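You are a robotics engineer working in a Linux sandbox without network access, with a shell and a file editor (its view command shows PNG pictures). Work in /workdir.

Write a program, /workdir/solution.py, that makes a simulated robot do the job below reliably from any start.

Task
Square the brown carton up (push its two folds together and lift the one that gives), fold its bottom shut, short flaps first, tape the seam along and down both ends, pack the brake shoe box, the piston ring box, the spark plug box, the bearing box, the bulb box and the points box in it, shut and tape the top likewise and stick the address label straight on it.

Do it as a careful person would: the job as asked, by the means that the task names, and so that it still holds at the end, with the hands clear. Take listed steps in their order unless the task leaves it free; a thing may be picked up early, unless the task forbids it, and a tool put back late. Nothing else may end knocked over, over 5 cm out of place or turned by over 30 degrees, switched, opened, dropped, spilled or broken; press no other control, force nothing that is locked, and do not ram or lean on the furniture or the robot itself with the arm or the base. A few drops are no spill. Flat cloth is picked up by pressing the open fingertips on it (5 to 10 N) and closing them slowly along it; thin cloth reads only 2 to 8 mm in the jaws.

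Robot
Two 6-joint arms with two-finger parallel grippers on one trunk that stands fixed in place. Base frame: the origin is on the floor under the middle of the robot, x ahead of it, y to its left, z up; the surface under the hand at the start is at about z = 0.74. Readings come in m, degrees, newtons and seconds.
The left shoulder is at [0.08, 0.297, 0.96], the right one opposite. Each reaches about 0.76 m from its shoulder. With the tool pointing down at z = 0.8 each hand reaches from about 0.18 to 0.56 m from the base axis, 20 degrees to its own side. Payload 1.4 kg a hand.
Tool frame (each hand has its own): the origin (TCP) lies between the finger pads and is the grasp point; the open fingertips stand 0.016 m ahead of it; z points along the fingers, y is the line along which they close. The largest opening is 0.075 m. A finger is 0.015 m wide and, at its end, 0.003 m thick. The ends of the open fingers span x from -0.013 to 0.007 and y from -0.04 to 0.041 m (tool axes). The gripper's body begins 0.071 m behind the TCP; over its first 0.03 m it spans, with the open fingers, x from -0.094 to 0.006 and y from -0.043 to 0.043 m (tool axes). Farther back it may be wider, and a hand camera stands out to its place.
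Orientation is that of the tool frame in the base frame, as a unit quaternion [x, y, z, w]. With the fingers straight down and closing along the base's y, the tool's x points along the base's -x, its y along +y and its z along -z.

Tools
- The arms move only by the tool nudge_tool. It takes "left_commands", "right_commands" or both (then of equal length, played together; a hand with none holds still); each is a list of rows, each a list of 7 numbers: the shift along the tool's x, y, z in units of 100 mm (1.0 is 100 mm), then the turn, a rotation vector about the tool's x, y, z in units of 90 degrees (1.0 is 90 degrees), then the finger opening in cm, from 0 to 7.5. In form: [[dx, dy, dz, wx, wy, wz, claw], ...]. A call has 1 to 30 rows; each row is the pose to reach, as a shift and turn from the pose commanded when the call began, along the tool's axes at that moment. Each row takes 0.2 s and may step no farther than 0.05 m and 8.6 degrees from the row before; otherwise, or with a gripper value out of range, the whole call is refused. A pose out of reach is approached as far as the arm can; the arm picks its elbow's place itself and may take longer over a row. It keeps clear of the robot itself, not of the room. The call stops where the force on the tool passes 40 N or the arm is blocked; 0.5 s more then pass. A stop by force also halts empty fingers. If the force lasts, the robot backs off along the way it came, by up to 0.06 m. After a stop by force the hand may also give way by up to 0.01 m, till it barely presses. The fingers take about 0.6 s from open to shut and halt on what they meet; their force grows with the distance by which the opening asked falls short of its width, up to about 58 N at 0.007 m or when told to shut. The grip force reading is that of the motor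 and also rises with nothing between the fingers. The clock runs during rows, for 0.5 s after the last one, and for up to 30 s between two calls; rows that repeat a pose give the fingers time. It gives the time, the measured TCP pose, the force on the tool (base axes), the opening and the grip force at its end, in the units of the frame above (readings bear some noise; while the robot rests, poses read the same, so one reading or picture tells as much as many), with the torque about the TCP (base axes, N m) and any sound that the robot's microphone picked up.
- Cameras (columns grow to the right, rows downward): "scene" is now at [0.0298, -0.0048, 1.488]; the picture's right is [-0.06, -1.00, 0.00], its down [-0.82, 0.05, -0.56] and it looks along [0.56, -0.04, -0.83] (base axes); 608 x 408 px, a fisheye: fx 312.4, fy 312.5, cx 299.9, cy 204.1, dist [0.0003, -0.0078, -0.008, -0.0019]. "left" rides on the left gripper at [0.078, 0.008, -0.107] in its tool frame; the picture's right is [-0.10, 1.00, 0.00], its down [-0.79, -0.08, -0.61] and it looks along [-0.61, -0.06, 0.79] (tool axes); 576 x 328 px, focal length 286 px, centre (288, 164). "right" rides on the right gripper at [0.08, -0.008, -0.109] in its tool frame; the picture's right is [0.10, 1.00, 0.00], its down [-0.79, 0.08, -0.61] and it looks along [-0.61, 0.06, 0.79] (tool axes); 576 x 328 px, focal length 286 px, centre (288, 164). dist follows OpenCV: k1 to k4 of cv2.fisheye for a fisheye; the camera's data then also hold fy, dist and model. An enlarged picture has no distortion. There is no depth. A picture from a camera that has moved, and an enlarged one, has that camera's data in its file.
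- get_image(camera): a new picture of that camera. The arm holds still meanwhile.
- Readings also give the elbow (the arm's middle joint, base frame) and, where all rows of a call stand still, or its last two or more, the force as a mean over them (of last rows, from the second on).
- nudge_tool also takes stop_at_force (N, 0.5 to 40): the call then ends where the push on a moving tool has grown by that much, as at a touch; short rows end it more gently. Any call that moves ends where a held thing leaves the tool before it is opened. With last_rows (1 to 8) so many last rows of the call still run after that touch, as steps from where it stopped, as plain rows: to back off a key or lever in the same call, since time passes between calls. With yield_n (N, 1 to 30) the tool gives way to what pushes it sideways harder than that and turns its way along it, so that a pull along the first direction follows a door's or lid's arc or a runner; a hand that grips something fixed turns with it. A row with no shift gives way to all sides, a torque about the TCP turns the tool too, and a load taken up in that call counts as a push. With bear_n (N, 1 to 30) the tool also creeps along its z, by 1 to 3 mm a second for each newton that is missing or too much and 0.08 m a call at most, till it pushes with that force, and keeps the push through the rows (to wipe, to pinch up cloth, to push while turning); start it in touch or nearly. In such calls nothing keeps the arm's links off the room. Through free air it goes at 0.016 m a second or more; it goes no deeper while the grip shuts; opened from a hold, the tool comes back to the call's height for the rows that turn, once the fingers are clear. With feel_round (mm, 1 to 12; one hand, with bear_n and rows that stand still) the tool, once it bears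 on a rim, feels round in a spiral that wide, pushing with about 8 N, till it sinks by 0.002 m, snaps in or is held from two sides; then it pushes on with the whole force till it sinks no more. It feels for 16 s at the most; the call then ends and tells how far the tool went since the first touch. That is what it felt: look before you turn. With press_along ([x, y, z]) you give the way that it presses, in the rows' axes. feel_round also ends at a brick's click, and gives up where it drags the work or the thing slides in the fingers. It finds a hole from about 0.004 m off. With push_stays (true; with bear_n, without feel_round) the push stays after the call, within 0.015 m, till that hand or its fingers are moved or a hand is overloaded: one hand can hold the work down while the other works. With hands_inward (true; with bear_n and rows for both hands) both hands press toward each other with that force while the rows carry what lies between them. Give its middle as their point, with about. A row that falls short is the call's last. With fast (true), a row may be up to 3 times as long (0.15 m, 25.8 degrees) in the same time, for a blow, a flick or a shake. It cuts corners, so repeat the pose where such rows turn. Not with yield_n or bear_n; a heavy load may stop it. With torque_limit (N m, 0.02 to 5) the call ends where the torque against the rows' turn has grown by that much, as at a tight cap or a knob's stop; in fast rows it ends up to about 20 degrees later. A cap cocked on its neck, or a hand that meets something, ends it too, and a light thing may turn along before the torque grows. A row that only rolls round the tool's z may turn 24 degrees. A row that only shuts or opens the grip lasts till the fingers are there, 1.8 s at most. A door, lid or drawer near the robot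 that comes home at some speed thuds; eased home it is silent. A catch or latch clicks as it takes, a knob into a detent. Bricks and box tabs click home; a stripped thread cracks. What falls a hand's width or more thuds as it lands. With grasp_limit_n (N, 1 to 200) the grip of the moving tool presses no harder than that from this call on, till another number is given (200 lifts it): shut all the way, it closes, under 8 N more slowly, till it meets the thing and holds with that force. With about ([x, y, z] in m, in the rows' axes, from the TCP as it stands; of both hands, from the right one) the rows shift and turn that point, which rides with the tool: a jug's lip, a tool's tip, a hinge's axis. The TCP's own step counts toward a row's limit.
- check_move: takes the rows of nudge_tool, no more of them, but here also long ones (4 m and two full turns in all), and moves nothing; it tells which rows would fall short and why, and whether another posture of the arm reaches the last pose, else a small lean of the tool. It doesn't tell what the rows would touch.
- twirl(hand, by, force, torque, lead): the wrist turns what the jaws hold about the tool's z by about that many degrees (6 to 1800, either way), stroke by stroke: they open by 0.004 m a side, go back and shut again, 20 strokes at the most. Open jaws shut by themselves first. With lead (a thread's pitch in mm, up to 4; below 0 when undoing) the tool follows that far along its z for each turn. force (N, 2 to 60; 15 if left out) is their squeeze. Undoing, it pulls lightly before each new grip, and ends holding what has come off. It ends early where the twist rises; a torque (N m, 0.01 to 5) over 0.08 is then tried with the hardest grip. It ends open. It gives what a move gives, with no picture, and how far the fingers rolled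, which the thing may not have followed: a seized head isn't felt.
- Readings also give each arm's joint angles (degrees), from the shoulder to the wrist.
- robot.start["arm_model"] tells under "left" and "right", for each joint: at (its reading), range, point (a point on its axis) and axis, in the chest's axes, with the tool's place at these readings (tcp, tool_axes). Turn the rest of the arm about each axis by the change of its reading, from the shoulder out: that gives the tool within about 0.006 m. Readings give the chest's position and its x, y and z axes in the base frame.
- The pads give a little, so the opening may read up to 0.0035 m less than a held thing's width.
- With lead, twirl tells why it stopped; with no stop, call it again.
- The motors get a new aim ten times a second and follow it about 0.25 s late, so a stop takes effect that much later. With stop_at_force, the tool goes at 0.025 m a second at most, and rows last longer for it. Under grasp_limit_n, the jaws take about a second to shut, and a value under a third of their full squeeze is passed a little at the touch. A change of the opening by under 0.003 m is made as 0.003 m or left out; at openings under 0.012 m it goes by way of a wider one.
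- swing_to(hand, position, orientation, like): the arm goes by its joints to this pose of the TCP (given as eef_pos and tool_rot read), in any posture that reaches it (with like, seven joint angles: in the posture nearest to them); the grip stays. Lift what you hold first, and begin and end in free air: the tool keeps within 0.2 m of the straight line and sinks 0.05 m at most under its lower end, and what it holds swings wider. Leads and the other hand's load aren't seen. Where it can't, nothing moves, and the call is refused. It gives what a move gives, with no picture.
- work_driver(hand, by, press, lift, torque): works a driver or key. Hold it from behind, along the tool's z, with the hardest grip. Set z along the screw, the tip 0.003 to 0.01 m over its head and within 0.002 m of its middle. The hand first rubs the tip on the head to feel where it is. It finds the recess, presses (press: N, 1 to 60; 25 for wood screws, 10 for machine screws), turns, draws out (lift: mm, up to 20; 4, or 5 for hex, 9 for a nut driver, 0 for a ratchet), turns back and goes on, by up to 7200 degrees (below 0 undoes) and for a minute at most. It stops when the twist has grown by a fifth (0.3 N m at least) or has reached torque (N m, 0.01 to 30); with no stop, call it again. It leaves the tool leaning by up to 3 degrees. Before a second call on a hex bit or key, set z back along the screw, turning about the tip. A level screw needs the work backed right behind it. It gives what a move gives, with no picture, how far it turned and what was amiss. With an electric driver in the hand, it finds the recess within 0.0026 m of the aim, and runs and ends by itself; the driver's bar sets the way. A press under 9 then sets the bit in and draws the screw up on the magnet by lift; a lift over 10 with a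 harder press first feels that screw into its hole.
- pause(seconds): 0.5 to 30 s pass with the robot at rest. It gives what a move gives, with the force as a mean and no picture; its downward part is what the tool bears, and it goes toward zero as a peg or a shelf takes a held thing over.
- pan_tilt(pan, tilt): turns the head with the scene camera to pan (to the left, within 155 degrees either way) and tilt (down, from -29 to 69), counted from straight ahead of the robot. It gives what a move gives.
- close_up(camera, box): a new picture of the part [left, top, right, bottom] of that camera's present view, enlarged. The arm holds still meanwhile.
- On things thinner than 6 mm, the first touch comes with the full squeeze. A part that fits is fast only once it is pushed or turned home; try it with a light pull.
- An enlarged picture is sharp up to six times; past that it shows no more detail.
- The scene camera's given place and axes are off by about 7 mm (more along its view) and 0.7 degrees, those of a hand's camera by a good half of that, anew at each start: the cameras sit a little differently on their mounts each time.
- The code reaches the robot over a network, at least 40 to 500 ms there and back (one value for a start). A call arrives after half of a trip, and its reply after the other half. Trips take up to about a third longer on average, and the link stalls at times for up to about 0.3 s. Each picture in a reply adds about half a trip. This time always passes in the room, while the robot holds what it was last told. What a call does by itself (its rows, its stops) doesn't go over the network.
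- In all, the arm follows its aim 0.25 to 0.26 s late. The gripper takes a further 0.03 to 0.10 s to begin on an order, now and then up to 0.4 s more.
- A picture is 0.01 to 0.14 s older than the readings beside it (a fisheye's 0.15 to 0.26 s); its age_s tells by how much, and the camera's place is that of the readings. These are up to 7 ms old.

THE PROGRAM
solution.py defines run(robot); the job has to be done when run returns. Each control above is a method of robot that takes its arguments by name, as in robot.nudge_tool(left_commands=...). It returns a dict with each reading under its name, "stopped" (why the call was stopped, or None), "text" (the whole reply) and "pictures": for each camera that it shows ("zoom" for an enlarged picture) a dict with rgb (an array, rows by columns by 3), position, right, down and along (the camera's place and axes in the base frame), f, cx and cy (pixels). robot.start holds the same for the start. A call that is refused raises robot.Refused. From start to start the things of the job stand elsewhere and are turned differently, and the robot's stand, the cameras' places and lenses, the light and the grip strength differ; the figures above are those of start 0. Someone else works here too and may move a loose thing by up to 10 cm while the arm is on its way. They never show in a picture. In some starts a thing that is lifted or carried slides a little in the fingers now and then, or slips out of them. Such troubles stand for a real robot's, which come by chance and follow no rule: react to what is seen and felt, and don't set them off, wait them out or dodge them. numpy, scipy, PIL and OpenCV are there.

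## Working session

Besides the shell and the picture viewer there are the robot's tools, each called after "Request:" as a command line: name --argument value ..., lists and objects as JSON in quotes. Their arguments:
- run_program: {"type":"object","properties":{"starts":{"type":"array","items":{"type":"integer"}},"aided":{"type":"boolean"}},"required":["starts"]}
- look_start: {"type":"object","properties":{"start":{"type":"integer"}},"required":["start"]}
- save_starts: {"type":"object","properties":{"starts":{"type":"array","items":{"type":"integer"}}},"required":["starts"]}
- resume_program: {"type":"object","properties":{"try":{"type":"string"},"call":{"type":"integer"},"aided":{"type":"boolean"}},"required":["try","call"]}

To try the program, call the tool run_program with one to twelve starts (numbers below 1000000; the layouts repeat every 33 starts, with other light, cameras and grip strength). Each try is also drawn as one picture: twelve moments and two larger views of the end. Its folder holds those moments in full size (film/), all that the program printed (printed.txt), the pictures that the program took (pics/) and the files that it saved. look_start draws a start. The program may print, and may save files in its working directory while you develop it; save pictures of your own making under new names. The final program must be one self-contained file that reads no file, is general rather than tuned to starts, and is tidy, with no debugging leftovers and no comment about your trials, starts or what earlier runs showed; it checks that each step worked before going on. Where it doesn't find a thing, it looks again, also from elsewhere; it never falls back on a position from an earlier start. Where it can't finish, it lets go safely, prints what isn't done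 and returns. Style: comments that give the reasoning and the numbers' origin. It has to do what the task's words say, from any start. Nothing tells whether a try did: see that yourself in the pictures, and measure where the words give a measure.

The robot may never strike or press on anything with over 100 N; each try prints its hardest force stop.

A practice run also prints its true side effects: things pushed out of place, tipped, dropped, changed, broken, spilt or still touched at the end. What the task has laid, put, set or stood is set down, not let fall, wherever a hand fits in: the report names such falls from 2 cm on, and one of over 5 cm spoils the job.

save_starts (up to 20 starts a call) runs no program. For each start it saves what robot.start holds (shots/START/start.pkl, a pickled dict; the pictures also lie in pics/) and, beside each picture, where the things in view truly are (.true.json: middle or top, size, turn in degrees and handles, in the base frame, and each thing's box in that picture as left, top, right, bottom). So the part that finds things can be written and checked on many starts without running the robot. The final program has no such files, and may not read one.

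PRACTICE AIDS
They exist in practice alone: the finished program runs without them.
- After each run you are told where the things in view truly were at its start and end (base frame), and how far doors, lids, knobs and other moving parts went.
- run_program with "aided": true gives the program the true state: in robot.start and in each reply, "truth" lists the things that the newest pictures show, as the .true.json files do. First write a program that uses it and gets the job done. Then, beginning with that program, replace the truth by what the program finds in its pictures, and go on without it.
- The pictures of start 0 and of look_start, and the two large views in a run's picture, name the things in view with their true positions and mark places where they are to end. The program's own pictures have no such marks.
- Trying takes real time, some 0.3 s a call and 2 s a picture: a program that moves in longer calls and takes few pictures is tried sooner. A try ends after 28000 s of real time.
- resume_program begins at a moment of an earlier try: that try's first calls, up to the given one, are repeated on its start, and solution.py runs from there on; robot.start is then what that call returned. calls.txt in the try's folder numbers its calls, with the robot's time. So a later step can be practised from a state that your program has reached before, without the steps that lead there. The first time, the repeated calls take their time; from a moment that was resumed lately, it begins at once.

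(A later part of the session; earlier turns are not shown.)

```bash
cd /workdir; T=1 dev/l 082_start3 153 244; echo; T=1 dev/l 082_start7 110 213 | sed -n '/===== 2/,$p'
```

```text
153 290.6 piston ring box [0.508 0.437 0.749] y89 err [-0. 2. 0.] -0
153 290.6 ===== 2 squaring the carton real 386
154 290.6 carton Tube [0.372 -0.063 5.25 2.] T[0.374 -0.062 0.742] y6 t0 
154 290.6 > drag_flat
156 298.3 l [0.368 -0.023 0.801] e[1 1 2] r1 r [0.39 -0.253 0.801] e[1 -1 2] r1 | T[0.374 -0.062 0.742] y6 t0 
157 299.5 l [0.369 -0.023 0.8] e[1 0 1] r1 r [0.389 -0.253 0.799] e[0 -1 0] r1 | T[0.374 -0.062 0.742] y6 t0 
158 299.5 carton Tube [0.372 -0.063 5.25 2.] T[0.374 -0.062 0.742] y6 t0 
159 304.7 l [0.426 0.046 0.752] e[-9 -14 3] r3 F4 r [0.421 -0.186 0.752] e[-14 -16 3] r3 F4 | T[0.421 0.001 0.742] y0 t0 
160 307.3 l [0.433 0.07 0.795] e[-2 10 -14] r1 r [0.444 -0.16 0.797] e[9 10 -12] r1 | T[0.429 0.012 0.742] y1 t0 
162 312.4 carton Tube [0.428 0.011 0.25 2.] T[0.429 0.012 0.742] y1 t0 
162 312.4 > lift_fold
164 319.1 l [0.428 0.136 0.788] e[1 2 1] r1 r [0.427 -0.263 0.788] e[-3 -1 -2] r1 | T[0.429 0.012 0.742] y1 t0 
165 320.3 l [0.428 0.135 0.788] e[1 0 1] r1 r [0.427 -0.263 0.788] e[-3 -1 -2] r1 | T[0.429 0.012 0.742] y1 t0 
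166 321.5 l [0.428 0.133 0.787] e[1 -1 0] r1 r [0.426 -0.262 0.788] e[-3 0 -2] r1 | T[0.429 0.012 0.742] y1 t0 
167 322.6 l [0.427 0.133 0.786] e[0 -1 -1] r1 r [0.43 -0.262 0.79] e[1 -1 0] r1 | T[0.429 0.012 0.742] y1 t0 
168 322.6 carton Tube [0.429 0.011 0.5 0.] T[0.429 0.012 0.742] y1 t0 
169 324.8 l [0.427 0.133 0.744] e[0 -1 7] r1 r [0.433 -0.263 0.746] e[4 -1 6] r1 | T[0.429 0.012 0.742] y1 t0 
170 326.6 l [0.428 0.133 0.744] e[0 -1 19] r2 r [0.433 -0.263 0.739] e[4 -1 11] r1 | T[0.429 0.012 0.742] y1 t0 
171 329.2 l [0.427 0.131 0.744] e[0 4 7] r2 r [0.433 -0.261 0.754] e[4 -1 7] r1 | T[0.429 0.012 0.742] y1 t0 
172 330.4 r [0.43 -0.261 0.747] e[1 -1 0] r1 | T[0.429 0.012 0.742] y1 t0 
173 332.1 l [0.428 0.128 0.744] e[1 6 7] r2 r [0.428 -0.245 0.743] e[-1 -5 -4] r1 | T[0.43 0.017 0.742] y0 t0 
174 333.7 l [0.428 0.127 0.745] e[0 5 8] r2 F4 r [0.427 -0.244 0.744] e[-2 0 -3] r1 F4 | T[0.43 0.017 0.742] y0 t0 
175 335.6 l [0.427 0.125 0.746] e[-1 3 9] r2 F13 r [0.426 -0.242 0.744] e[-3 4 -3] r0 F13 | T[0.43 0.016 0.742] y0 t0 
176 339.1 l [0.427 0.124 0.745] e[0 2 8] r2 F9 r [0.422 -0.241 0.792] e[-7 -10 -19] r5 F9 | T[0.429 0.015 0.756] y0 t7 
177 341.6 l [0.428 0.125 0.744] e[1 3 7] r2 r [0.428 -0.248 0.749] e[-1 2 2] r1 | T[0.431 0.014 0.742] y0 t0 
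178 344.0 l [0.429 0.126 0.744] e[1 -1 7] r2 r [0.427 -0.255 0.751] e[-2 5 2] r0 | T[0.431 0.014 0.742] y0 t0 
179 345.1 r [0.426 -0.257 0.748] e[-3 3 -1] r0 | T[0.431 0.014 0.742] y0 t0 
180 346.3 r [0.43 -0.258 0.749] e[1 1 0] r0 | T[0.431 0.014 0.742] y0 t0 
181 347.4 r [0.43 -0.261 0.749] e[0 -1 0] r0 | T[0.431 0.014 0.742] y0 t0 
182 349.2 l [0.429 0.125 0.744] e[1 3 7] r2 r [0.43 -0.248 0.748] e[1 -8 -1] r0 | T[0.431 0.014 0.742] y0 t0 
183 350.7 l [0.428 0.124 0.745] e[0 2 8] r2 F4 r [0.43 -0.247 0.748] e[1 -3 -1] r0 F4 | T[0.431 0.014 0.742] y0 t0 
184 352.5 l [0.427 0.122 0.746] e[0 0 9] r2 F13 r [0.429 -0.245 0.748] e[0 1 -1] r0 F13 | T[0.431 0.014 0.742] y0 t0 
185 356.1 l [0.428 0.12 0.745] e[1 -2 8] r2 F9 r [0.425 -0.239 0.798] e[-4 -8 -14] r3 F9 | T[0.43 0.01 0.742] y-1 t0 
187 364.5 l [0.429 0.122 0.745] e[1 0 1] r1 F2 r [0.426 -0.03 0.877] e[-2 5 11] r2 F2 | T[0.431 0.009 0.744] y0 t1 
189 374.3 l [0.426 0.144 0.743] e[-2 -18 6] r4 r [0.427 -0.219 0.908] e[-2 4 3] r0 | T[0.431 0.008 0.742] y0 t0 
191 379.7 carton Tube [0.43 0.01 0. 63.5] T[0.431 0.008 0.742] y0 t0
191 379.7 > bend_over
193 385.0 r [0.429 -0.129 0.921] e[-1 -1 0] r1 | T[0.431 0.008 0.742] y0 t0
194 385.0 carton Tube [0.43 0.01 -0.25 63.5] T[0.431 0.008 0.742] y0 t0
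196 393.5 r [0.425 0.025 0.828] e[-6 -19 -25] r5 F7 | T[0.421 0.142 0.742] y1 t0
198 403.8 r [0.431 -0.055 0.927] e[0 2 -10] r2 | T[0.422 0.143 0.742] y1 t0
200 407.6 carton Tube [0.422 0.145 1. 39.5] T[0.422 0.143 0.742] y1 t0
200 407.6 PRINT the carton is not square; trying again
201 409.1 l [0.476 0.416 1.149] e[0 0 -1] r0 r [0.491 -0.299 1.148] e[0 0 -1] r0 | T[0.422 0.143 0.742] y1 t0
203 411.4 ===== 2 squaring the carton real 549
204 411.4 carton Tube [0.421 0.145 1. 39.5] T[0.422 0.143 0.742] y1 t0
204 411.4 > lift_fold
206 417.8 l [0.418 0.269 0.788] e[0 1 1] r1 r [0.425 -0.092 0.891] e[0 -1 -1] r1 | T[0.422 0.143 0.742] y1 t0
207 417.8 carton Tube [0.422 0.145 1. 39.5] T[0.422 0.143 0.742] y1 t0
208 420.0 l [0.421 0.268 0.743] e[2 -1 6] r1 r [0.426 -0.091 0.846] e[1 -1 3] r1 | T[0.422 0.143 0.742] y1 t0
209 426.2 l [0.421 0.247 0.765] e[2 -10 21] r3 F2 r [0.415 0.102 0.862] e[-7 3 -4] r1 F2 | T[0.423 0.132 0.751] y0 t5
211 436.0 l [0.418 0.286 0.744] e[0 -10 7] r2 r [0.419 -0.086 0.895] e[-6 3 -11] r2 | T[0.423 0.132 0.742] y0 t0
213 441.0 carton Tube [0.422 0.134 0. 41.5] T[0.423 0.132 0.742] y0 t0
213 441.0 PRINT the carton is not square; trying again
214 442.4 l [0.478 0.416 1.148] e[0 -1 0] r0 r [0.491 -0.298 1.145] e[0 1 1] r0 | T[0.423 0.132 0.742] y0 t0
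216 444.8 ===== 2 squaring the carton real 593
217 444.8 carton Tube [0.423 0.134 0. 41.5] T[0.423 0.132 0.742] y0 t0
217 444.8 > lift_fold
219 451.1 l [0.424 0.26 0.788] e[0 2 1] r1 r [0.422 -0.098 0.895] e[-2 -1 -2] r1 | T[0.423 0.132 0.742] y0 t0
220 452.3 l [0.424 0.258 0.787] e[0 0 0] r1 r [0.422 -0.098 0.895] e[-2 -1 -2] r1 | T[0.423 0.132 0.742] y0 t0
221 453.5 l [0.424 0.258 0.786] e[0 0 -1] r1 r [0.423 -0.098 0.898] e[0 0 1] r1 | T[0.423 0.132 0.742] y0 t0
222 453.5 carton Tube [0.423 0.134 0. 41.5] T[0.423 0.132 0.742] y0 t0
223 455.7 l [0.424 0.257 0.743] e[1 -1 6] r1 r [0.425 -0.096 0.853] e[2 1 7] r1 | T[0.423 0.132 0.742] y0 t0
224 461.9 l [0.421 0.235 0.745] e[-2 -11 1] r1 F2 r [0.419 0.093 0.865] e[-4 4 -1] r0 F3 | T[0.423 0.118 0.742] y-1 t0
226 471.8 l [0.419 0.267 0.743] e[-5 -18 6] r3 r [0.419 -0.095 0.897] e[-4 5 -9] r1 | T[0.423 0.118 0.742] y-1 t0
228 476.8 carton Tube [0.422 0.121 0. 42.] T[0.423 0.118 0.742] y-1 t0
228 476.8 PRINT the carton is not square; trying again
229 478.3 l [0.473 0.415 1.147] e[0 0 -1] r0 r [0.493 -0.3 1.139] e[0 1 0] r0 | T[0.423 0.118 0.742] y-1 t0
231 480.6 ===== 2 squaring the carton real 630
232 480.6 carton Tube [0.423 0.12 -0.75 43.] T[0.423 0.118 0.742] y-1 t0
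232 480.6 > lift_fold
234 487.1 l [0.424 0.244 0.787] e[-1 1 0] r1 r [0.419 -0.11 0.898] e[-1 -1 -2] r1 | T[0.423 0.118 0.742] y-1 t0
235 488.3 l [0.424 0.244 0.786] e[-1 0 -1] r1 r [0.418 -0.109 0.898] e[-2 0 -2] r1 | T[0.423 0.118 0.742] y-1 t0
236 489.4 l [0.424 0.244 0.786] e[-1 0 -1] r1 r [0.418 -0.109 0.898] e[-2 0 -2] r1 | T[0.423 0.118 0.742] y-1 t0
237 490.7 l [0.424 0.243 0.786] e[-1 0 -1] r1 r [0.418 -0.109 0.898] e[-2 0 -2] r1 | T[0.423 0.118 0.742] y-1 t0
238 490.7 carton Tube [0.423 0.121 -0.75 43.] T[0.423 0.118 0.742] y-1 t0
239 493.0 l [0.425 0.243 0.743] e[1 0 6] r1 r [0.422 -0.109 0.857] e[2 0 7] r1 | T[0.423 0.118 0.742] y-1 t0
240 499.2 l [0.421 0.222 0.746] e[-3 -10 2] r1 F2 r [0.416 0.077 0.866] e[-6 3 0] r1 F3 | T[0.421 0.103 0.742] y0 t0
242 509.2 l [0.422 0.259 0.744] e[-3 -12 7] r2 r [0.417 -0.11 0.897] e[-3 3 -9] r1 | T[0.421 0.103 0.742] y0 t0
244 514.3 carton Tube [0.42 0.105 0.25 43.5] T[0.421 0.103 0.742] y0 t0
244 514.3 PRINT Stopped: the carton is not square. Not done: squaring the carton, standing it on its top, folding the short bottom flaps, folding the long bottom flaps, t
244 514.3 END real 662

122 208.5 ===== 2 squaring the carton real 292
123 208.5 carton Tube [0.492 -0.004 -2.75 3.5] T[0.491 -0.001 0.742] y-2 t0 
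123 208.5 > drag_flat
125 215.9 l [0.496 0.037 0.799] e[1 1 0] r1 r [0.484 -0.195 0.801] e[1 -1 2] r1 | T[0.491 -0.001 0.742] y-2 t0 
126 217.0 l [0.495 0.035 0.8] e[1 -1 1] r1 r [0.483 -0.194 0.799] e[0 0 0] r1 | T[0.491 -0.001 0.742] y-2 t0 
127 217.0 carton Tube [0.492 -0.004 -3. 3.] T[0.491 -0.001 0.742] y-2 t0 
128 221.2 l [0.479 0.101 0.754] e[5 -12 5] r2 F4 r [0.487 -0.128 0.756] e[13 -11 7] r4 F4 | T[0.474 0.061 0.742] y4 t0 
129 223.8 l [0.463 0.12 0.799] e[-11 7 -10] r1 r [0.456 -0.109 0.793] e[-18 9 -16] r1 | T[0.478 0.078 0.742] y-3 t0 
131 228.6 carton Tube [0.48 0.077 -4.25 3.] T[0.478 0.078 0.742] y-3 t0 
131 228.6 > lift_fold
133 235.1 l [0.489 0.201 0.788] e[0 1 1] r1 r [0.459 -0.196 0.79] e[-1 -1 0] r1 | T[0.478 0.078 0.742] y-3 t0 
134 235.1 carton Tube [0.48 0.077 -4.25 3.] T[0.478 0.078 0.742] y-3 t0 
135 237.2 l [0.49 0.2 0.743] e[1 0 6] r1 r [0.46 -0.196 0.742] e[0 -1 2] r1 | T[0.478 0.078 0.742] y-3 t0 
136 239.0 l [0.491 0.2 0.742] e[1 0 17] r1 r [0.461 -0.196 0.741] e[0 -1 13] r1 | T[0.478 0.078 0.742] y-3 t0 
137 241.8 l [0.491 0.199 0.743] e[2 6 6] r1 r [0.46 -0.193 0.75] e[0 0 1] r1 | T[0.478 0.078 0.742] y-3 t0 
138 242.9 r [0.459 -0.193 0.747] e[-1 0 -1] r1 | T[0.478 0.078 0.742] y-3 t0 
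139 244.1 r [0.459 -0.193 0.747] e[-1 0 -1] r1 | T[0.478 0.078 0.742] y-3 t0 
140 245.2 r [0.459 -0.193 0.748] e[-1 0 -1] r1 | T[0.478 0.078 0.742] y-3 t0 
141 246.4 r [0.46 -0.193 0.748] e[0 0 0] r1 | T[0.478 0.078 0.742] y-3 t0 
142 248.1 l [0.491 0.198 0.743] e[2 10 6] r2 r [0.46 -0.175 0.748] e[-2 -2 0] r0 | T[0.479 0.086 0.742] y-3 t0 
143 249.7 l [0.491 0.196 0.744] e[3 8 7] r1 F4 r [0.461 -0.172 0.75] e[-1 5 1] r0 F4 | T[0.479 0.088 0.742] y-3 t0 
144 251.5 l [0.49 0.19 0.745] e[2 2 8] r2 F13 r [0.462 -0.172 0.75] e[1 7 2] r1 F13 | T[0.482 0.084 0.742] y-3 t0 
145 255.0 l [0.491 0.187 0.744] e[3 -1 7] r1 F9 r [0.457 -0.169 0.795] e[-6 -4 -17] r3 F9 | T[0.481 0.08 0.742] y-4 t0 
146 257.4 l [0.492 0.19 0.743] e[3 2 6] r1 r [0.46 -0.182 0.752] e[-1 2 3] r0 | T[0.482 0.08 0.742] y-4 t0 
147 259.8 l [0.491 0.191 0.743] e[2 -2 6] r1 r [0.462 -0.188 0.754] e[2 5 3] r1 | T[0.482 0.08 0.742] y-4 t0 
148 260.9 r [0.462 -0.191 0.752] e[2 2 1] r1 | T[0.482 0.08 0.742] y-4 t0 
149 262.1 r [0.46 -0.193 0.75] e[-1 0 -1] r0 | T[0.482 0.08 0.742] y-4 t0 
150 263.2 r [0.46 -0.193 0.75] e[-1 0 -1] r0 | T[0.482 0.08 0.742] y-4 t0 
151 264.4 r [0.46 -0.193 0.75] e[-1 0 -1] r0 | T[0.482 0.08 0.742] y-4 t0 
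152 266.1 l [0.492 0.19 0.744] e[3 2 7] r1 r [0.458 -0.181 0.75] e[-4 -8 -1] r0 | T[0.482 0.08 0.742] y-4 t0 
153 267.7 l [0.492 0.189 0.744] e[3 1 7] r1 F4 r [0.459 -0.179 0.75] e[-2 -2 -1] r1 F4 | T[0.483 0.08 0.742] y-4 t0 
154 269.4 l [0.491 0.186 0.745] e[3 -2 8] r1 F13 r [0.459 -0.176 0.751] e[-2 3 0] r1 F13 | T[0.483 0.08 0.742] y-4 t0 
155 273.0 l [0.491 0.185 0.744] e[2 -3 7] r1 F9 r [0.455 -0.17 0.799] e[-7 -5 -16] r2 F9 | T[0.483 0.077 0.742] y-5 t0 
156 275.4 l [0.491 0.188 0.743] e[2 1 6] r1 r [0.461 -0.186 0.753] e[0 -3 3] r1 | T[0.484 0.077 0.742] y-4 t0 
157 277.5 l [0.491 0.189 0.743] e[2 -4 6] r1 r [0.462 -0.194 0.751] e[2 -1 4] r1 | T[0.484 0.077 0.742] y-4 t0 
158 278.7 r [0.46 -0.194 0.746] e[-1 -1 -1] r1 | T[0.484 0.077 0.742] y-4 t0 
159 280.5 l [0.491 0.188 0.743] e[3 0 6] r1 r [0.457 -0.181 0.745] e[-5 -8 -2] r0 | T[0.484 0.077 0.742] y-4 t0 
160 282.0 l [0.491 0.187 0.744] e[3 -1 7] r1 F4 r [0.457 -0.18 0.744] e[-4 -3 -3] r0 F4 | T[0.484 0.077 0.742] y-4 t0 
161 283.8 l [0.49 0.183 0.745] e[1 -5 8] r1 F13 r [0.457 -0.177 0.746] e[-4 2 -2] r1 F13 | T[0.484 0.077 0.742] y-4 t0 
162 287.4 l [0.491 0.184 0.745] e[3 -4 8] r1 F9 r [0.456 -0.165 0.796] e[-6 -1 -14] r1 F9 | T[0.484 0.076 0.742] y-4 t0 
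164 295.7 l [0.491 0.186 0.745] e[2 -2 1] r1 F2 r [0.473 0.031 0.866] e[-4 0 0] r1 F3 | T[0.48 0.101 0.817] y-1 t42 
166 305.4 l [0.491 0.213 0.743] e[-1 -15 6] r2 r [0.46 -0.156 0.895] e[-3 1 -11] r2 | T[0.479 0.078 0.742] y-2 t0 
168 310.4 carton Tube [0.483 0.077 -2. 13.5] T[0.479 0.078 0.742] y-2 t0 
168 310.4 PRINT the carton is not square; trying again
169 311.9 l [0.488 0.413 1.133] e[0 0 0] r0 r [0.493 -0.3 1.143] e[0 0 -1] r0 | T[0.479 0.078 0.742] y-2 t0 
171 314.2 ===== 2 squaring the carton real 450
172 314.2 carton Tube [0.482 0.077 -2. 13.] T[0.479 0.078 0.742] y-2 t0 
172 314.2 > lift_fold
174 320.6 l [0.486 0.202 0.788] e[0 2 1] r1 r [0.472 -0.192 0.827] e[-1 -1 1] r1 | T[0.479 0.078 0.742] y-2 t0 
175 321.8 l [0.486 0.202 0.788] e[0 1 1] r1 r [0.471 -0.191 0.826] e[-1 0 0] r1 | T[0.479 0.078 0.742] y-2 t0 
176 321.8 carton Tube [0.482 0.077 -2. 13.] T[0.479 0.078 0.742] y-2 t0 
177 324.0 l [0.487 0.2 0.743] e[1 -1 6] r0 r [0.477 -0.191 0.782] e[5 0 5] r1 | T[0.479 0.078 0.742] y-2 t0 
179 332.5 l [0.485 0.177 0.745] e[-1 -12 1] r1 F2 r [0.477 0.037 0.862] e[-3 5 -4] r1 F3 | T[0.478 0.061 0.742] y-2 t0 
181 342.3 l [0.485 0.21 0.743] e[-3 -19 6] r3 r [0.472 -0.152 0.894] e[-2 4 -11] r1 | T[0.478 0.061 0.742] y-2 t0 
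183 347.3 carton Tube [0.482 0.06 -2.75 17.5] T[0.478 0.061 0.742] y-2 t0 
183 347.3 PRINT the carton is not square; trying again
184 348.7 l [0.485 0.411 1.131] e[0 -1 -2] r0 r [0.492 -0.301 1.146] e[0 0 0] r0 | T[0.478 0.061 0.742] y-2 t0 
186 351.1 ===== 2 squaring the carton real 491
187 351.1 carton Tube [0.482 0.06 -2.75 17.5] T[0.478 0.061 0.742] y-2 t0 
187 351.1 > lift_fold
189 357.4 l [0.49 0.184 0.79] e[3 1 3] r1 r [0.467 -0.205 0.84] e[-2 -1 1] r1 | T[0.478 0.061 0.742] y-2 t0 
190 358.6 l [0.487 0.183 0.786] e[-1 0 -1] r1 r [0.468 -0.204 0.837] e[-1 0 -1] r1 | T[0.478 0.061 0.742] y-2 t0 
191 358.6 carton Tube [0.482 0.061 -2.75 17.5] T[0.478 0.061 0.742] y-2 t0 
192 360.8 l [0.487 0.183 0.743] e[-1 -1 6] r1 r [0.473 -0.204 0.792] e[5 1 4] r1 | T[0.478 0.061 0.742] y-2 t0 
194 369.3 l [0.483 0.161 0.746] e[-4 -10 2] r1 F2 r [0.476 0.019 0.862] e[-3 4 -3] r1 F2 | T[0.477 0.043 0.742] y-2 t0 
196 379.1 l [0.482 0.192 0.743] e[-7 -20 6] r4 r [0.47 -0.169 0.893] e[0 4 -13] r2 | T[0.477 0.043 0.742] y-2 t0 
198 384.1 carton Tube [0.479 0.042 -2.75 17.] T[0.477 0.043 0.742] y-2 t0 
198 384.1 PRINT the carton is not square; trying again
199 385.5 l [0.484 0.412 1.134] e[0 0 -1] r0 r [0.493 -0.301 1.144] e[0 0 -1] r0 | T[0.477 0.043 0.742] y-2 t0 
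201 387.9 ===== 2 squaring the carton real 529
202 387.9 carton Tube [0.48 0.042 -2.75 17.] T[0.477 0.043 0.742] y-2 t0 
202 387.9 > lift_fold
204 394.2 l [0.483 0.166 0.786] e[-2 1 -1] r1 r [0.466 -0.224 0.837] e[-1 -1 0] r1 | T[0.477 0.043 0.742] y-2 t0 
205 395.4 l [0.485 0.165 0.787] e[0 0 0] r1 r [0.468 -0.224 0.837] e[1 -1 0] r1 | T[0.477 0.043 0.742] y-2 t0 
206 395.4 carton Tube [0.479 0.042 -2.75 17.] T[0.477 0.043 0.742] y-2 t0 
207 397.6 l [0.487 0.165 0.744] e[2 0 7] r0 r [0.471 -0.224 0.792] e[4 -1 5] r1 | T[0.477 0.043 0.742] y-2 t0 
209 406.3 l [0.484 0.144 0.746] e[-1 -9 2] r1 F2 r [0.475 -0.001 0.865] e[-3 3 -1] r1 F2 | T[0.475 0.026 0.742] y-2 t0 
211 416.0 l [0.484 0.176 0.744] e[-3 -17 7] r4 r [0.466 -0.19 0.895] e[-2 1 -10] r2 | T[0.475 0.026 0.742] y-2 t0 
213 421.2 carton Tube [0.477 0.024 -2.75 17.] T[0.475 0.026 0.742] y-2 t0 
213 421.2 PRINT Stopped: the carton is not square. Not done: squaring the carton, standing it on its top, folding the short bottom flaps, folding the long bottom flaps, t
213 421.2 END real 562
```

View /workdir/runs/082_start7/film.png

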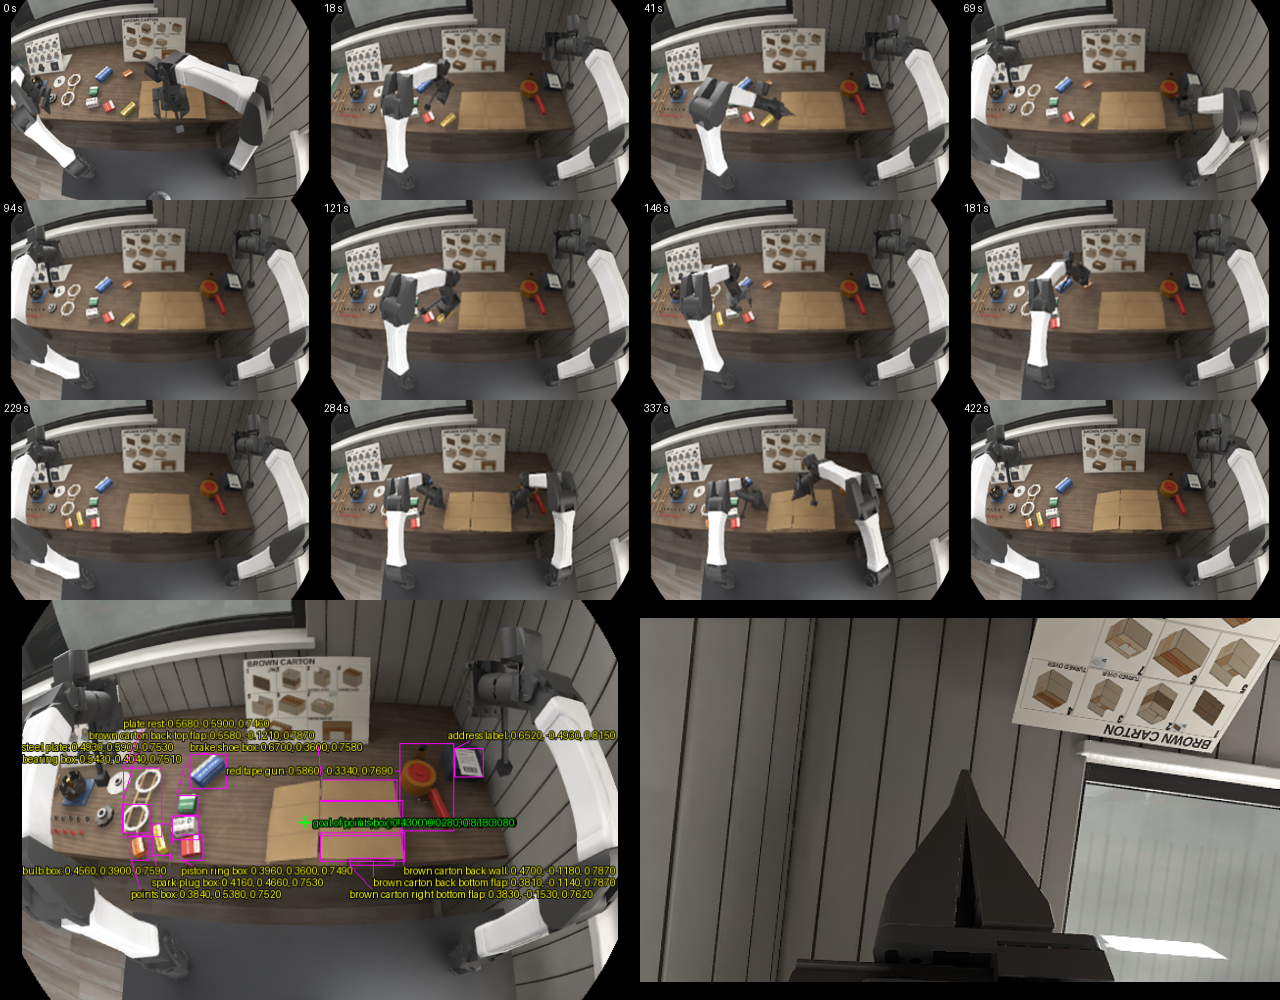

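```bash
cd /workdir; T=1 dev/l 082_start1 | sed -n '/===== 2/,/===== 3/p'; sed -n 1,75p src/d_things.py
```

```text
173 345.4 ===== 2 squaring the carton real 447
174 345.4 carton Tube [0.463 -0.032 -2. 1.] T[0.464 -0.031 0.742] y-2 t0 
174 345.4 > drag_flat
176 353.6 l [0.465 0.009 0.8] e[0 1 1] r1 r [0.458 -0.223 0.799] e[1 -1 0] r1 | T[0.464 -0.031 0.742] y-2 t0 
177 353.6 carton Tube [0.464 -0.034 -2. 0.] T[0.464 -0.031 0.742] y-2 t0 
178 358.4 l [0.443 0.062 0.753] e[8 -15 4] r3 F4 r [0.455 -0.167 0.753] e[20 -13 4] r5 F4 | T[0.443 0.017 0.742] y5 t0 
179 361.1 l [0.42 0.085 0.798] e[-15 9 -11] r1 r [0.416 -0.143 0.797] e[-19 11 -12] r1 | T[0.434 0.033 0.742] y4 t0 
181 366.2 carton Tube [0.434 0.031 4. 1.] T[0.434 0.033 0.742] y4 t0 
181 366.2 > lift_fold
183 373.2 l [0.425 0.155 0.787] e[0 0 0] r1 r [0.453 -0.241 0.791] e[1 0 1] r1 | T[0.434 0.033 0.742] y4 t0 
184 373.2 carton Tube [0.434 0.031 4. 0.5] T[0.434 0.033 0.742] y4 t0 
185 375.9 l [0.424 0.155 0.743] e[-1 0 6] r1 r [0.455 -0.241 0.743] e[3 0 3] r1 | T[0.434 0.033 0.742] y4 t0 
186 377.8 l [0.425 0.154 0.742] e[0 0 17] r2 r [0.455 -0.24 0.739] e[3 0 11] r1 | T[0.434 0.033 0.742] y4 t0 
187 380.5 l [0.425 0.153 0.743] e[-1 5 6] r2 r [0.455 -0.24 0.748] e[2 -1 2] r1 | T[0.434 0.033 0.742] y4 t0 
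188 381.8 r [0.453 -0.239 0.747] e[0 0 0] r1 | T[0.434 0.033 0.742] y4 t0 
189 383.7 l [0.426 0.149 0.743] e[0 7 6] r1 r [0.451 -0.222 0.744] e[0 -4 -3] r0 | T[0.434 0.039 0.742] y4 t0 
190 385.4 l [0.426 0.148 0.743] e[0 5 6] r2 F4 r [0.45 -0.221 0.744] e[-1 1 -3] r0 F4 | T[0.434 0.039 0.742] y4 t0 
191 387.3 l [0.426 0.144 0.744] e[0 1 7] r2 F13 r [0.449 -0.22 0.744] e[-2 4 -2] r1 F13 | T[0.435 0.037 0.742] y4 t0 
192 391.1 l [0.426 0.143 0.744] e[1 0 7] r1 F9 r [0.444 -0.22 0.793] e[-7 -10 -18] r4 F9 | T[0.433 0.035 0.756] y3 t7 
193 393.6 l [0.427 0.145 0.743] e[1 2 6] r1 r [0.451 -0.229 0.75] e[0 0 4] r1 | T[0.435 0.034 0.742] y4 t0 
194 396.2 l [0.427 0.145 0.743] e[2 -2 6] r1 r [0.452 -0.235 0.753] e[0 3 4] r1 | T[0.435 0.034 0.742] y4 t0 
195 397.5 r [0.45 -0.237 0.749] e[-2 1 0] r1 | T[0.435 0.034 0.742] y4 t0 
196 398.8 r [0.449 -0.238 0.748] e[-3 0 -1] r0 | T[0.435 0.034 0.742] y4 t0 
197 400.1 r [0.452 -0.238 0.747] e[-1 0 -2] r1 | T[0.435 0.034 0.742] y4 t0 
198 401.4 r [0.453 -0.238 0.748] e[1 0 -1] r1 | T[0.435 0.034 0.742] y4 t0 
199 403.3 l [0.427 0.145 0.743] e[1 2 6] r1 r [0.454 -0.227 0.748] e[3 -8 -1] r0 | T[0.435 0.034 0.742] y4 t0 
200 405.0 l [0.427 0.144 0.743] e[1 1 6] r1 F4 r [0.453 -0.225 0.748] e[2 -3 -1] r0 F4 | T[0.435 0.034 0.742] y4 t0 
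201 406.9 l [0.427 0.141 0.744] e[1 -1 7] r1 F13 r [0.453 -0.223 0.749] e[2 2 0] r1 F13 | T[0.436 0.034 0.742] y4 t0 
202 410.7 l [0.429 0.14 0.744] e[3 -2 7] r1 F9 r [0.447 -0.217 0.798] e[-3 -7 -14] r2 F9 | T[0.434 0.031 0.742] y3 t0 
204 419.4 l [0.428 0.142 0.744] e[2 0 0] r2 F2 r [0.434 -0.008 0.876] e[-3 6 10] r2 F2 | T[0.434 0.031 0.744] y3 t1 
206 429.5 l [0.423 0.166 0.742] e[0 -17 5] r4 r [0.449 -0.199 0.909] e[-1 2 4] r1 | T[0.434 0.03 0.742] y3 t0 
208 434.9 carton Tube [0.432 0.031 3.5 66.] T[0.434 0.03 0.742] y3 t0
208 434.9 > bend_over
210 440.8 r [0.442 -0.102 0.925] e[2 -1 1] r1 | T[0.434 0.03 0.742] y3 t0
211 442.1 r [0.44 -0.102 0.921] e[0 -1 -3] r1 | T[0.434 0.03 0.742] y3 t0
212 443.4 r [0.439 -0.101 0.921] e[-1 0 -3] r1 | T[0.434 0.03 0.742] y3 t0
213 444.7 r [0.439 -0.101 0.923] e[-1 0 -1] r1 | T[0.434 0.03 0.742] y3 t0
214 444.7 carton Tube [0.432 0.031 3.25 66.] T[0.434 0.03 0.742] y3 t0
216 453.7 r [0.423 0.047 0.83] e[-8 -17 -24] r5 F7 | T[0.415 0.148 0.742] y8 t0
218 464.1 r [0.432 -0.033 0.928] e[-5 3 -9] r2 | T[0.415 0.149 0.742] y8 t0
220 468.1 carton Tube [0.414 0.149 8. 40.] T[0.415 0.149 0.742] y8 t0
220 468.1 PRINT the carton is not square; trying again
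221 470.0 l [0.483 0.411 1.135] e[0 -1 0] r0 r [0.499 -0.3 1.136] e[0 0 -1] r0 | T[0.415 0.149 0.742] y8 t0
223 472.8 ===== 2 squaring the carton real 614
224 472.8 carton Tube [0.414 0.151 8.75 38.5] T[0.415 0.149 0.742] y8 t0
224 472.8 > lift_fold
226 479.5 l [0.396 0.274 0.788] e[1 1 1] r1 r [0.449 -0.085 0.891] e[-1 -1 1] r1 | T[0.415 0.149 0.742] y8 t0
227 479.5 carton Tube [0.414 0.151 8.75 38.5] T[0.415 0.149 0.742] y8 t0
228 482.1 l [0.392 0.272 0.742] e[-2 0 5] r0 r [0.453 -0.083 0.846] e[3 2 5] r1 | T[0.415 0.149 0.742] y8 t0
229 488.4 l [0.398 0.253 0.755] e[1 -8 11] r1 F2 r [0.42 0.112 0.874] e[-1 7 8] r2 F2 | T[0.413 0.139 0.75] y7 t4
231 498.5 l [0.388 0.286 0.742] e[-3 -14 5] r3 r [0.445 -0.074 0.897] e[-4 7 -9] r2 | T[0.414 0.139 0.742] y7 t0
233 503.5 carton Tube [0.412 0.141 7. 68.] T[0.414 0.139 0.742] y7 t0
233 503.5 > bend_over
235 509.8 r [0.428 0.013 0.928] e[1 -1 2] r1 | T[0.414 0.139 0.742] y7 t0
236 511.1 r [0.428 0.013 0.928] e[1 -1 2] r1 | T[0.414 0.139 0.742] y7 t0
237 512.5 r [0.427 0.016 0.927] e[0 1 1] r1 | T[0.414 0.139 0.742] y7 t0
238 512.5 carton Tube [0.411 0.14 6.75 68.] T[0.414 0.139 0.742] y7 t0
240 521.7 r [0.407 0.166 0.853] e[0 -8 0] r6 F7 | T[0.415 0.131 0.742] y5 t0
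242 532.3 r [0.416 0.08 0.929] e[-3 5 -8] r1 | T[0.414 0.117 0.742] y5 t0
244 536.8 carton Tube [0.412 0.122 5. 90.] T[0.414 0.117 0.742] y5 t0
244 536.8 ===== 3 standing it on its top real 692
# ----------------------------------------------------------------------------------------- things

# The carton, measured between its fold lines: half its length, half its width, its walls' height
# and its flaps' length. Its own x runs across it and its y along the seam.
LONG, SHORT, WALL, FLAP = 0.1115, 0.0765, 0.101, 0.075
CARD = 0.004  # thickness: by so much the short flaps are hinged below the long ones
FOLD = 2 * SHORT - CARD  # from crease to crease of a short wall
SIDES = np.array([X, Y, -X, -Y])  # far, left, near, right while the carton's yaw is 0
FAR_SIDE, LEFT_SIDE, NEAR_SIDE, RIGHT_SIDE = range(4)

BOXES = {  # colour; length, width and height
    "brake shoe box": ("blue", vec(0.11, 0.052, 0.036)),
    "bulb box": ("grey", vec(0.07, 0.04, 0.038)),
    "spark plug box": ("yellow", vec(0.09, 0.026, 0.026)),
    "points box": ("orange", vec(0.055, 0.038, 0.024)),
    "bearing box": ("green", vec(0.054, 0.054, 0.022)),
    "piston ring box": ("red", vec(0.056, 0.056, 0.018)),
}
GUN, LABEL = "tape gun", "label"
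LABEL_HALF, LABEL_HEIGHT = vec(0.057, 0.038, 0), 0.815  # its x points from the free end inwards


@dataclass
class Tube:
    """The carton lying on a long wall. At a rise of 0 degrees it is flat, at 90 it is square."""

    centre: np.ndarray  # of the wall that it lies on, at z = 0
    yaw: float
    rise: float
    taped: bool = False  # its far end is shut
    scales = (0.006, 0.006, 4, 8)

    @property
    def axes(self):
        return rot(Z, self.yaw)

    def at(self, across, along, z):
        return self.centre + self.axes @ vec(across, along, z)

    def numbers(self):
        return np.r_[self.centre[:2], self.yaw, self.rise]

    def having(self, p):
        return replace(self, centre=vec(p[0], p[1], 0), yaw=p[2], rise=np.clip(p[3], 0, 150))

    def parts(self):
        layers = ((0, TABLE), (-FOLD * cos(self.rise), TABLE + 2 * CARD + FOLD * sin(self.rise)))
        ends = (-WALL / 2 - FLAP, WALL / 2 + (CARD if self.taped else FLAP))
        return [self.centre + vec(*((x, y + shift, z) for x in ends for y in (-LONG, LONG)
                                    for shift, z in layers)) @ self.axes.T]

    def blocks(self):
        local = self.parts()[0] @ self.axes
        return [Block(self.axes @ local.mean(0), self.axes, np.ptp(local, axis=0) / 2)]


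@dataclass
class Carton:
    """The carton standing: inverted, on the edges of its top flaps, or upright on its bottom."""

    centre: np.ndarray  # at z = 0
    yaw: float
    inverted: bool
    flaps: np.ndarray = field(default_factory=lambda: np.zeros(4))  # by side: 0 open, 90 shut
    skew: float = 0.0  # degrees out of square
    taped: bool = False  # its upper end is shut for good
    scales = (0.006, 0.006, 4, 3, 20, 20, 20, 20)

    @property
    def axes(self):
        return rot(Z, self.yaw)

    @property
    def top(self):
        """The height of the long flaps' hinges."""
```

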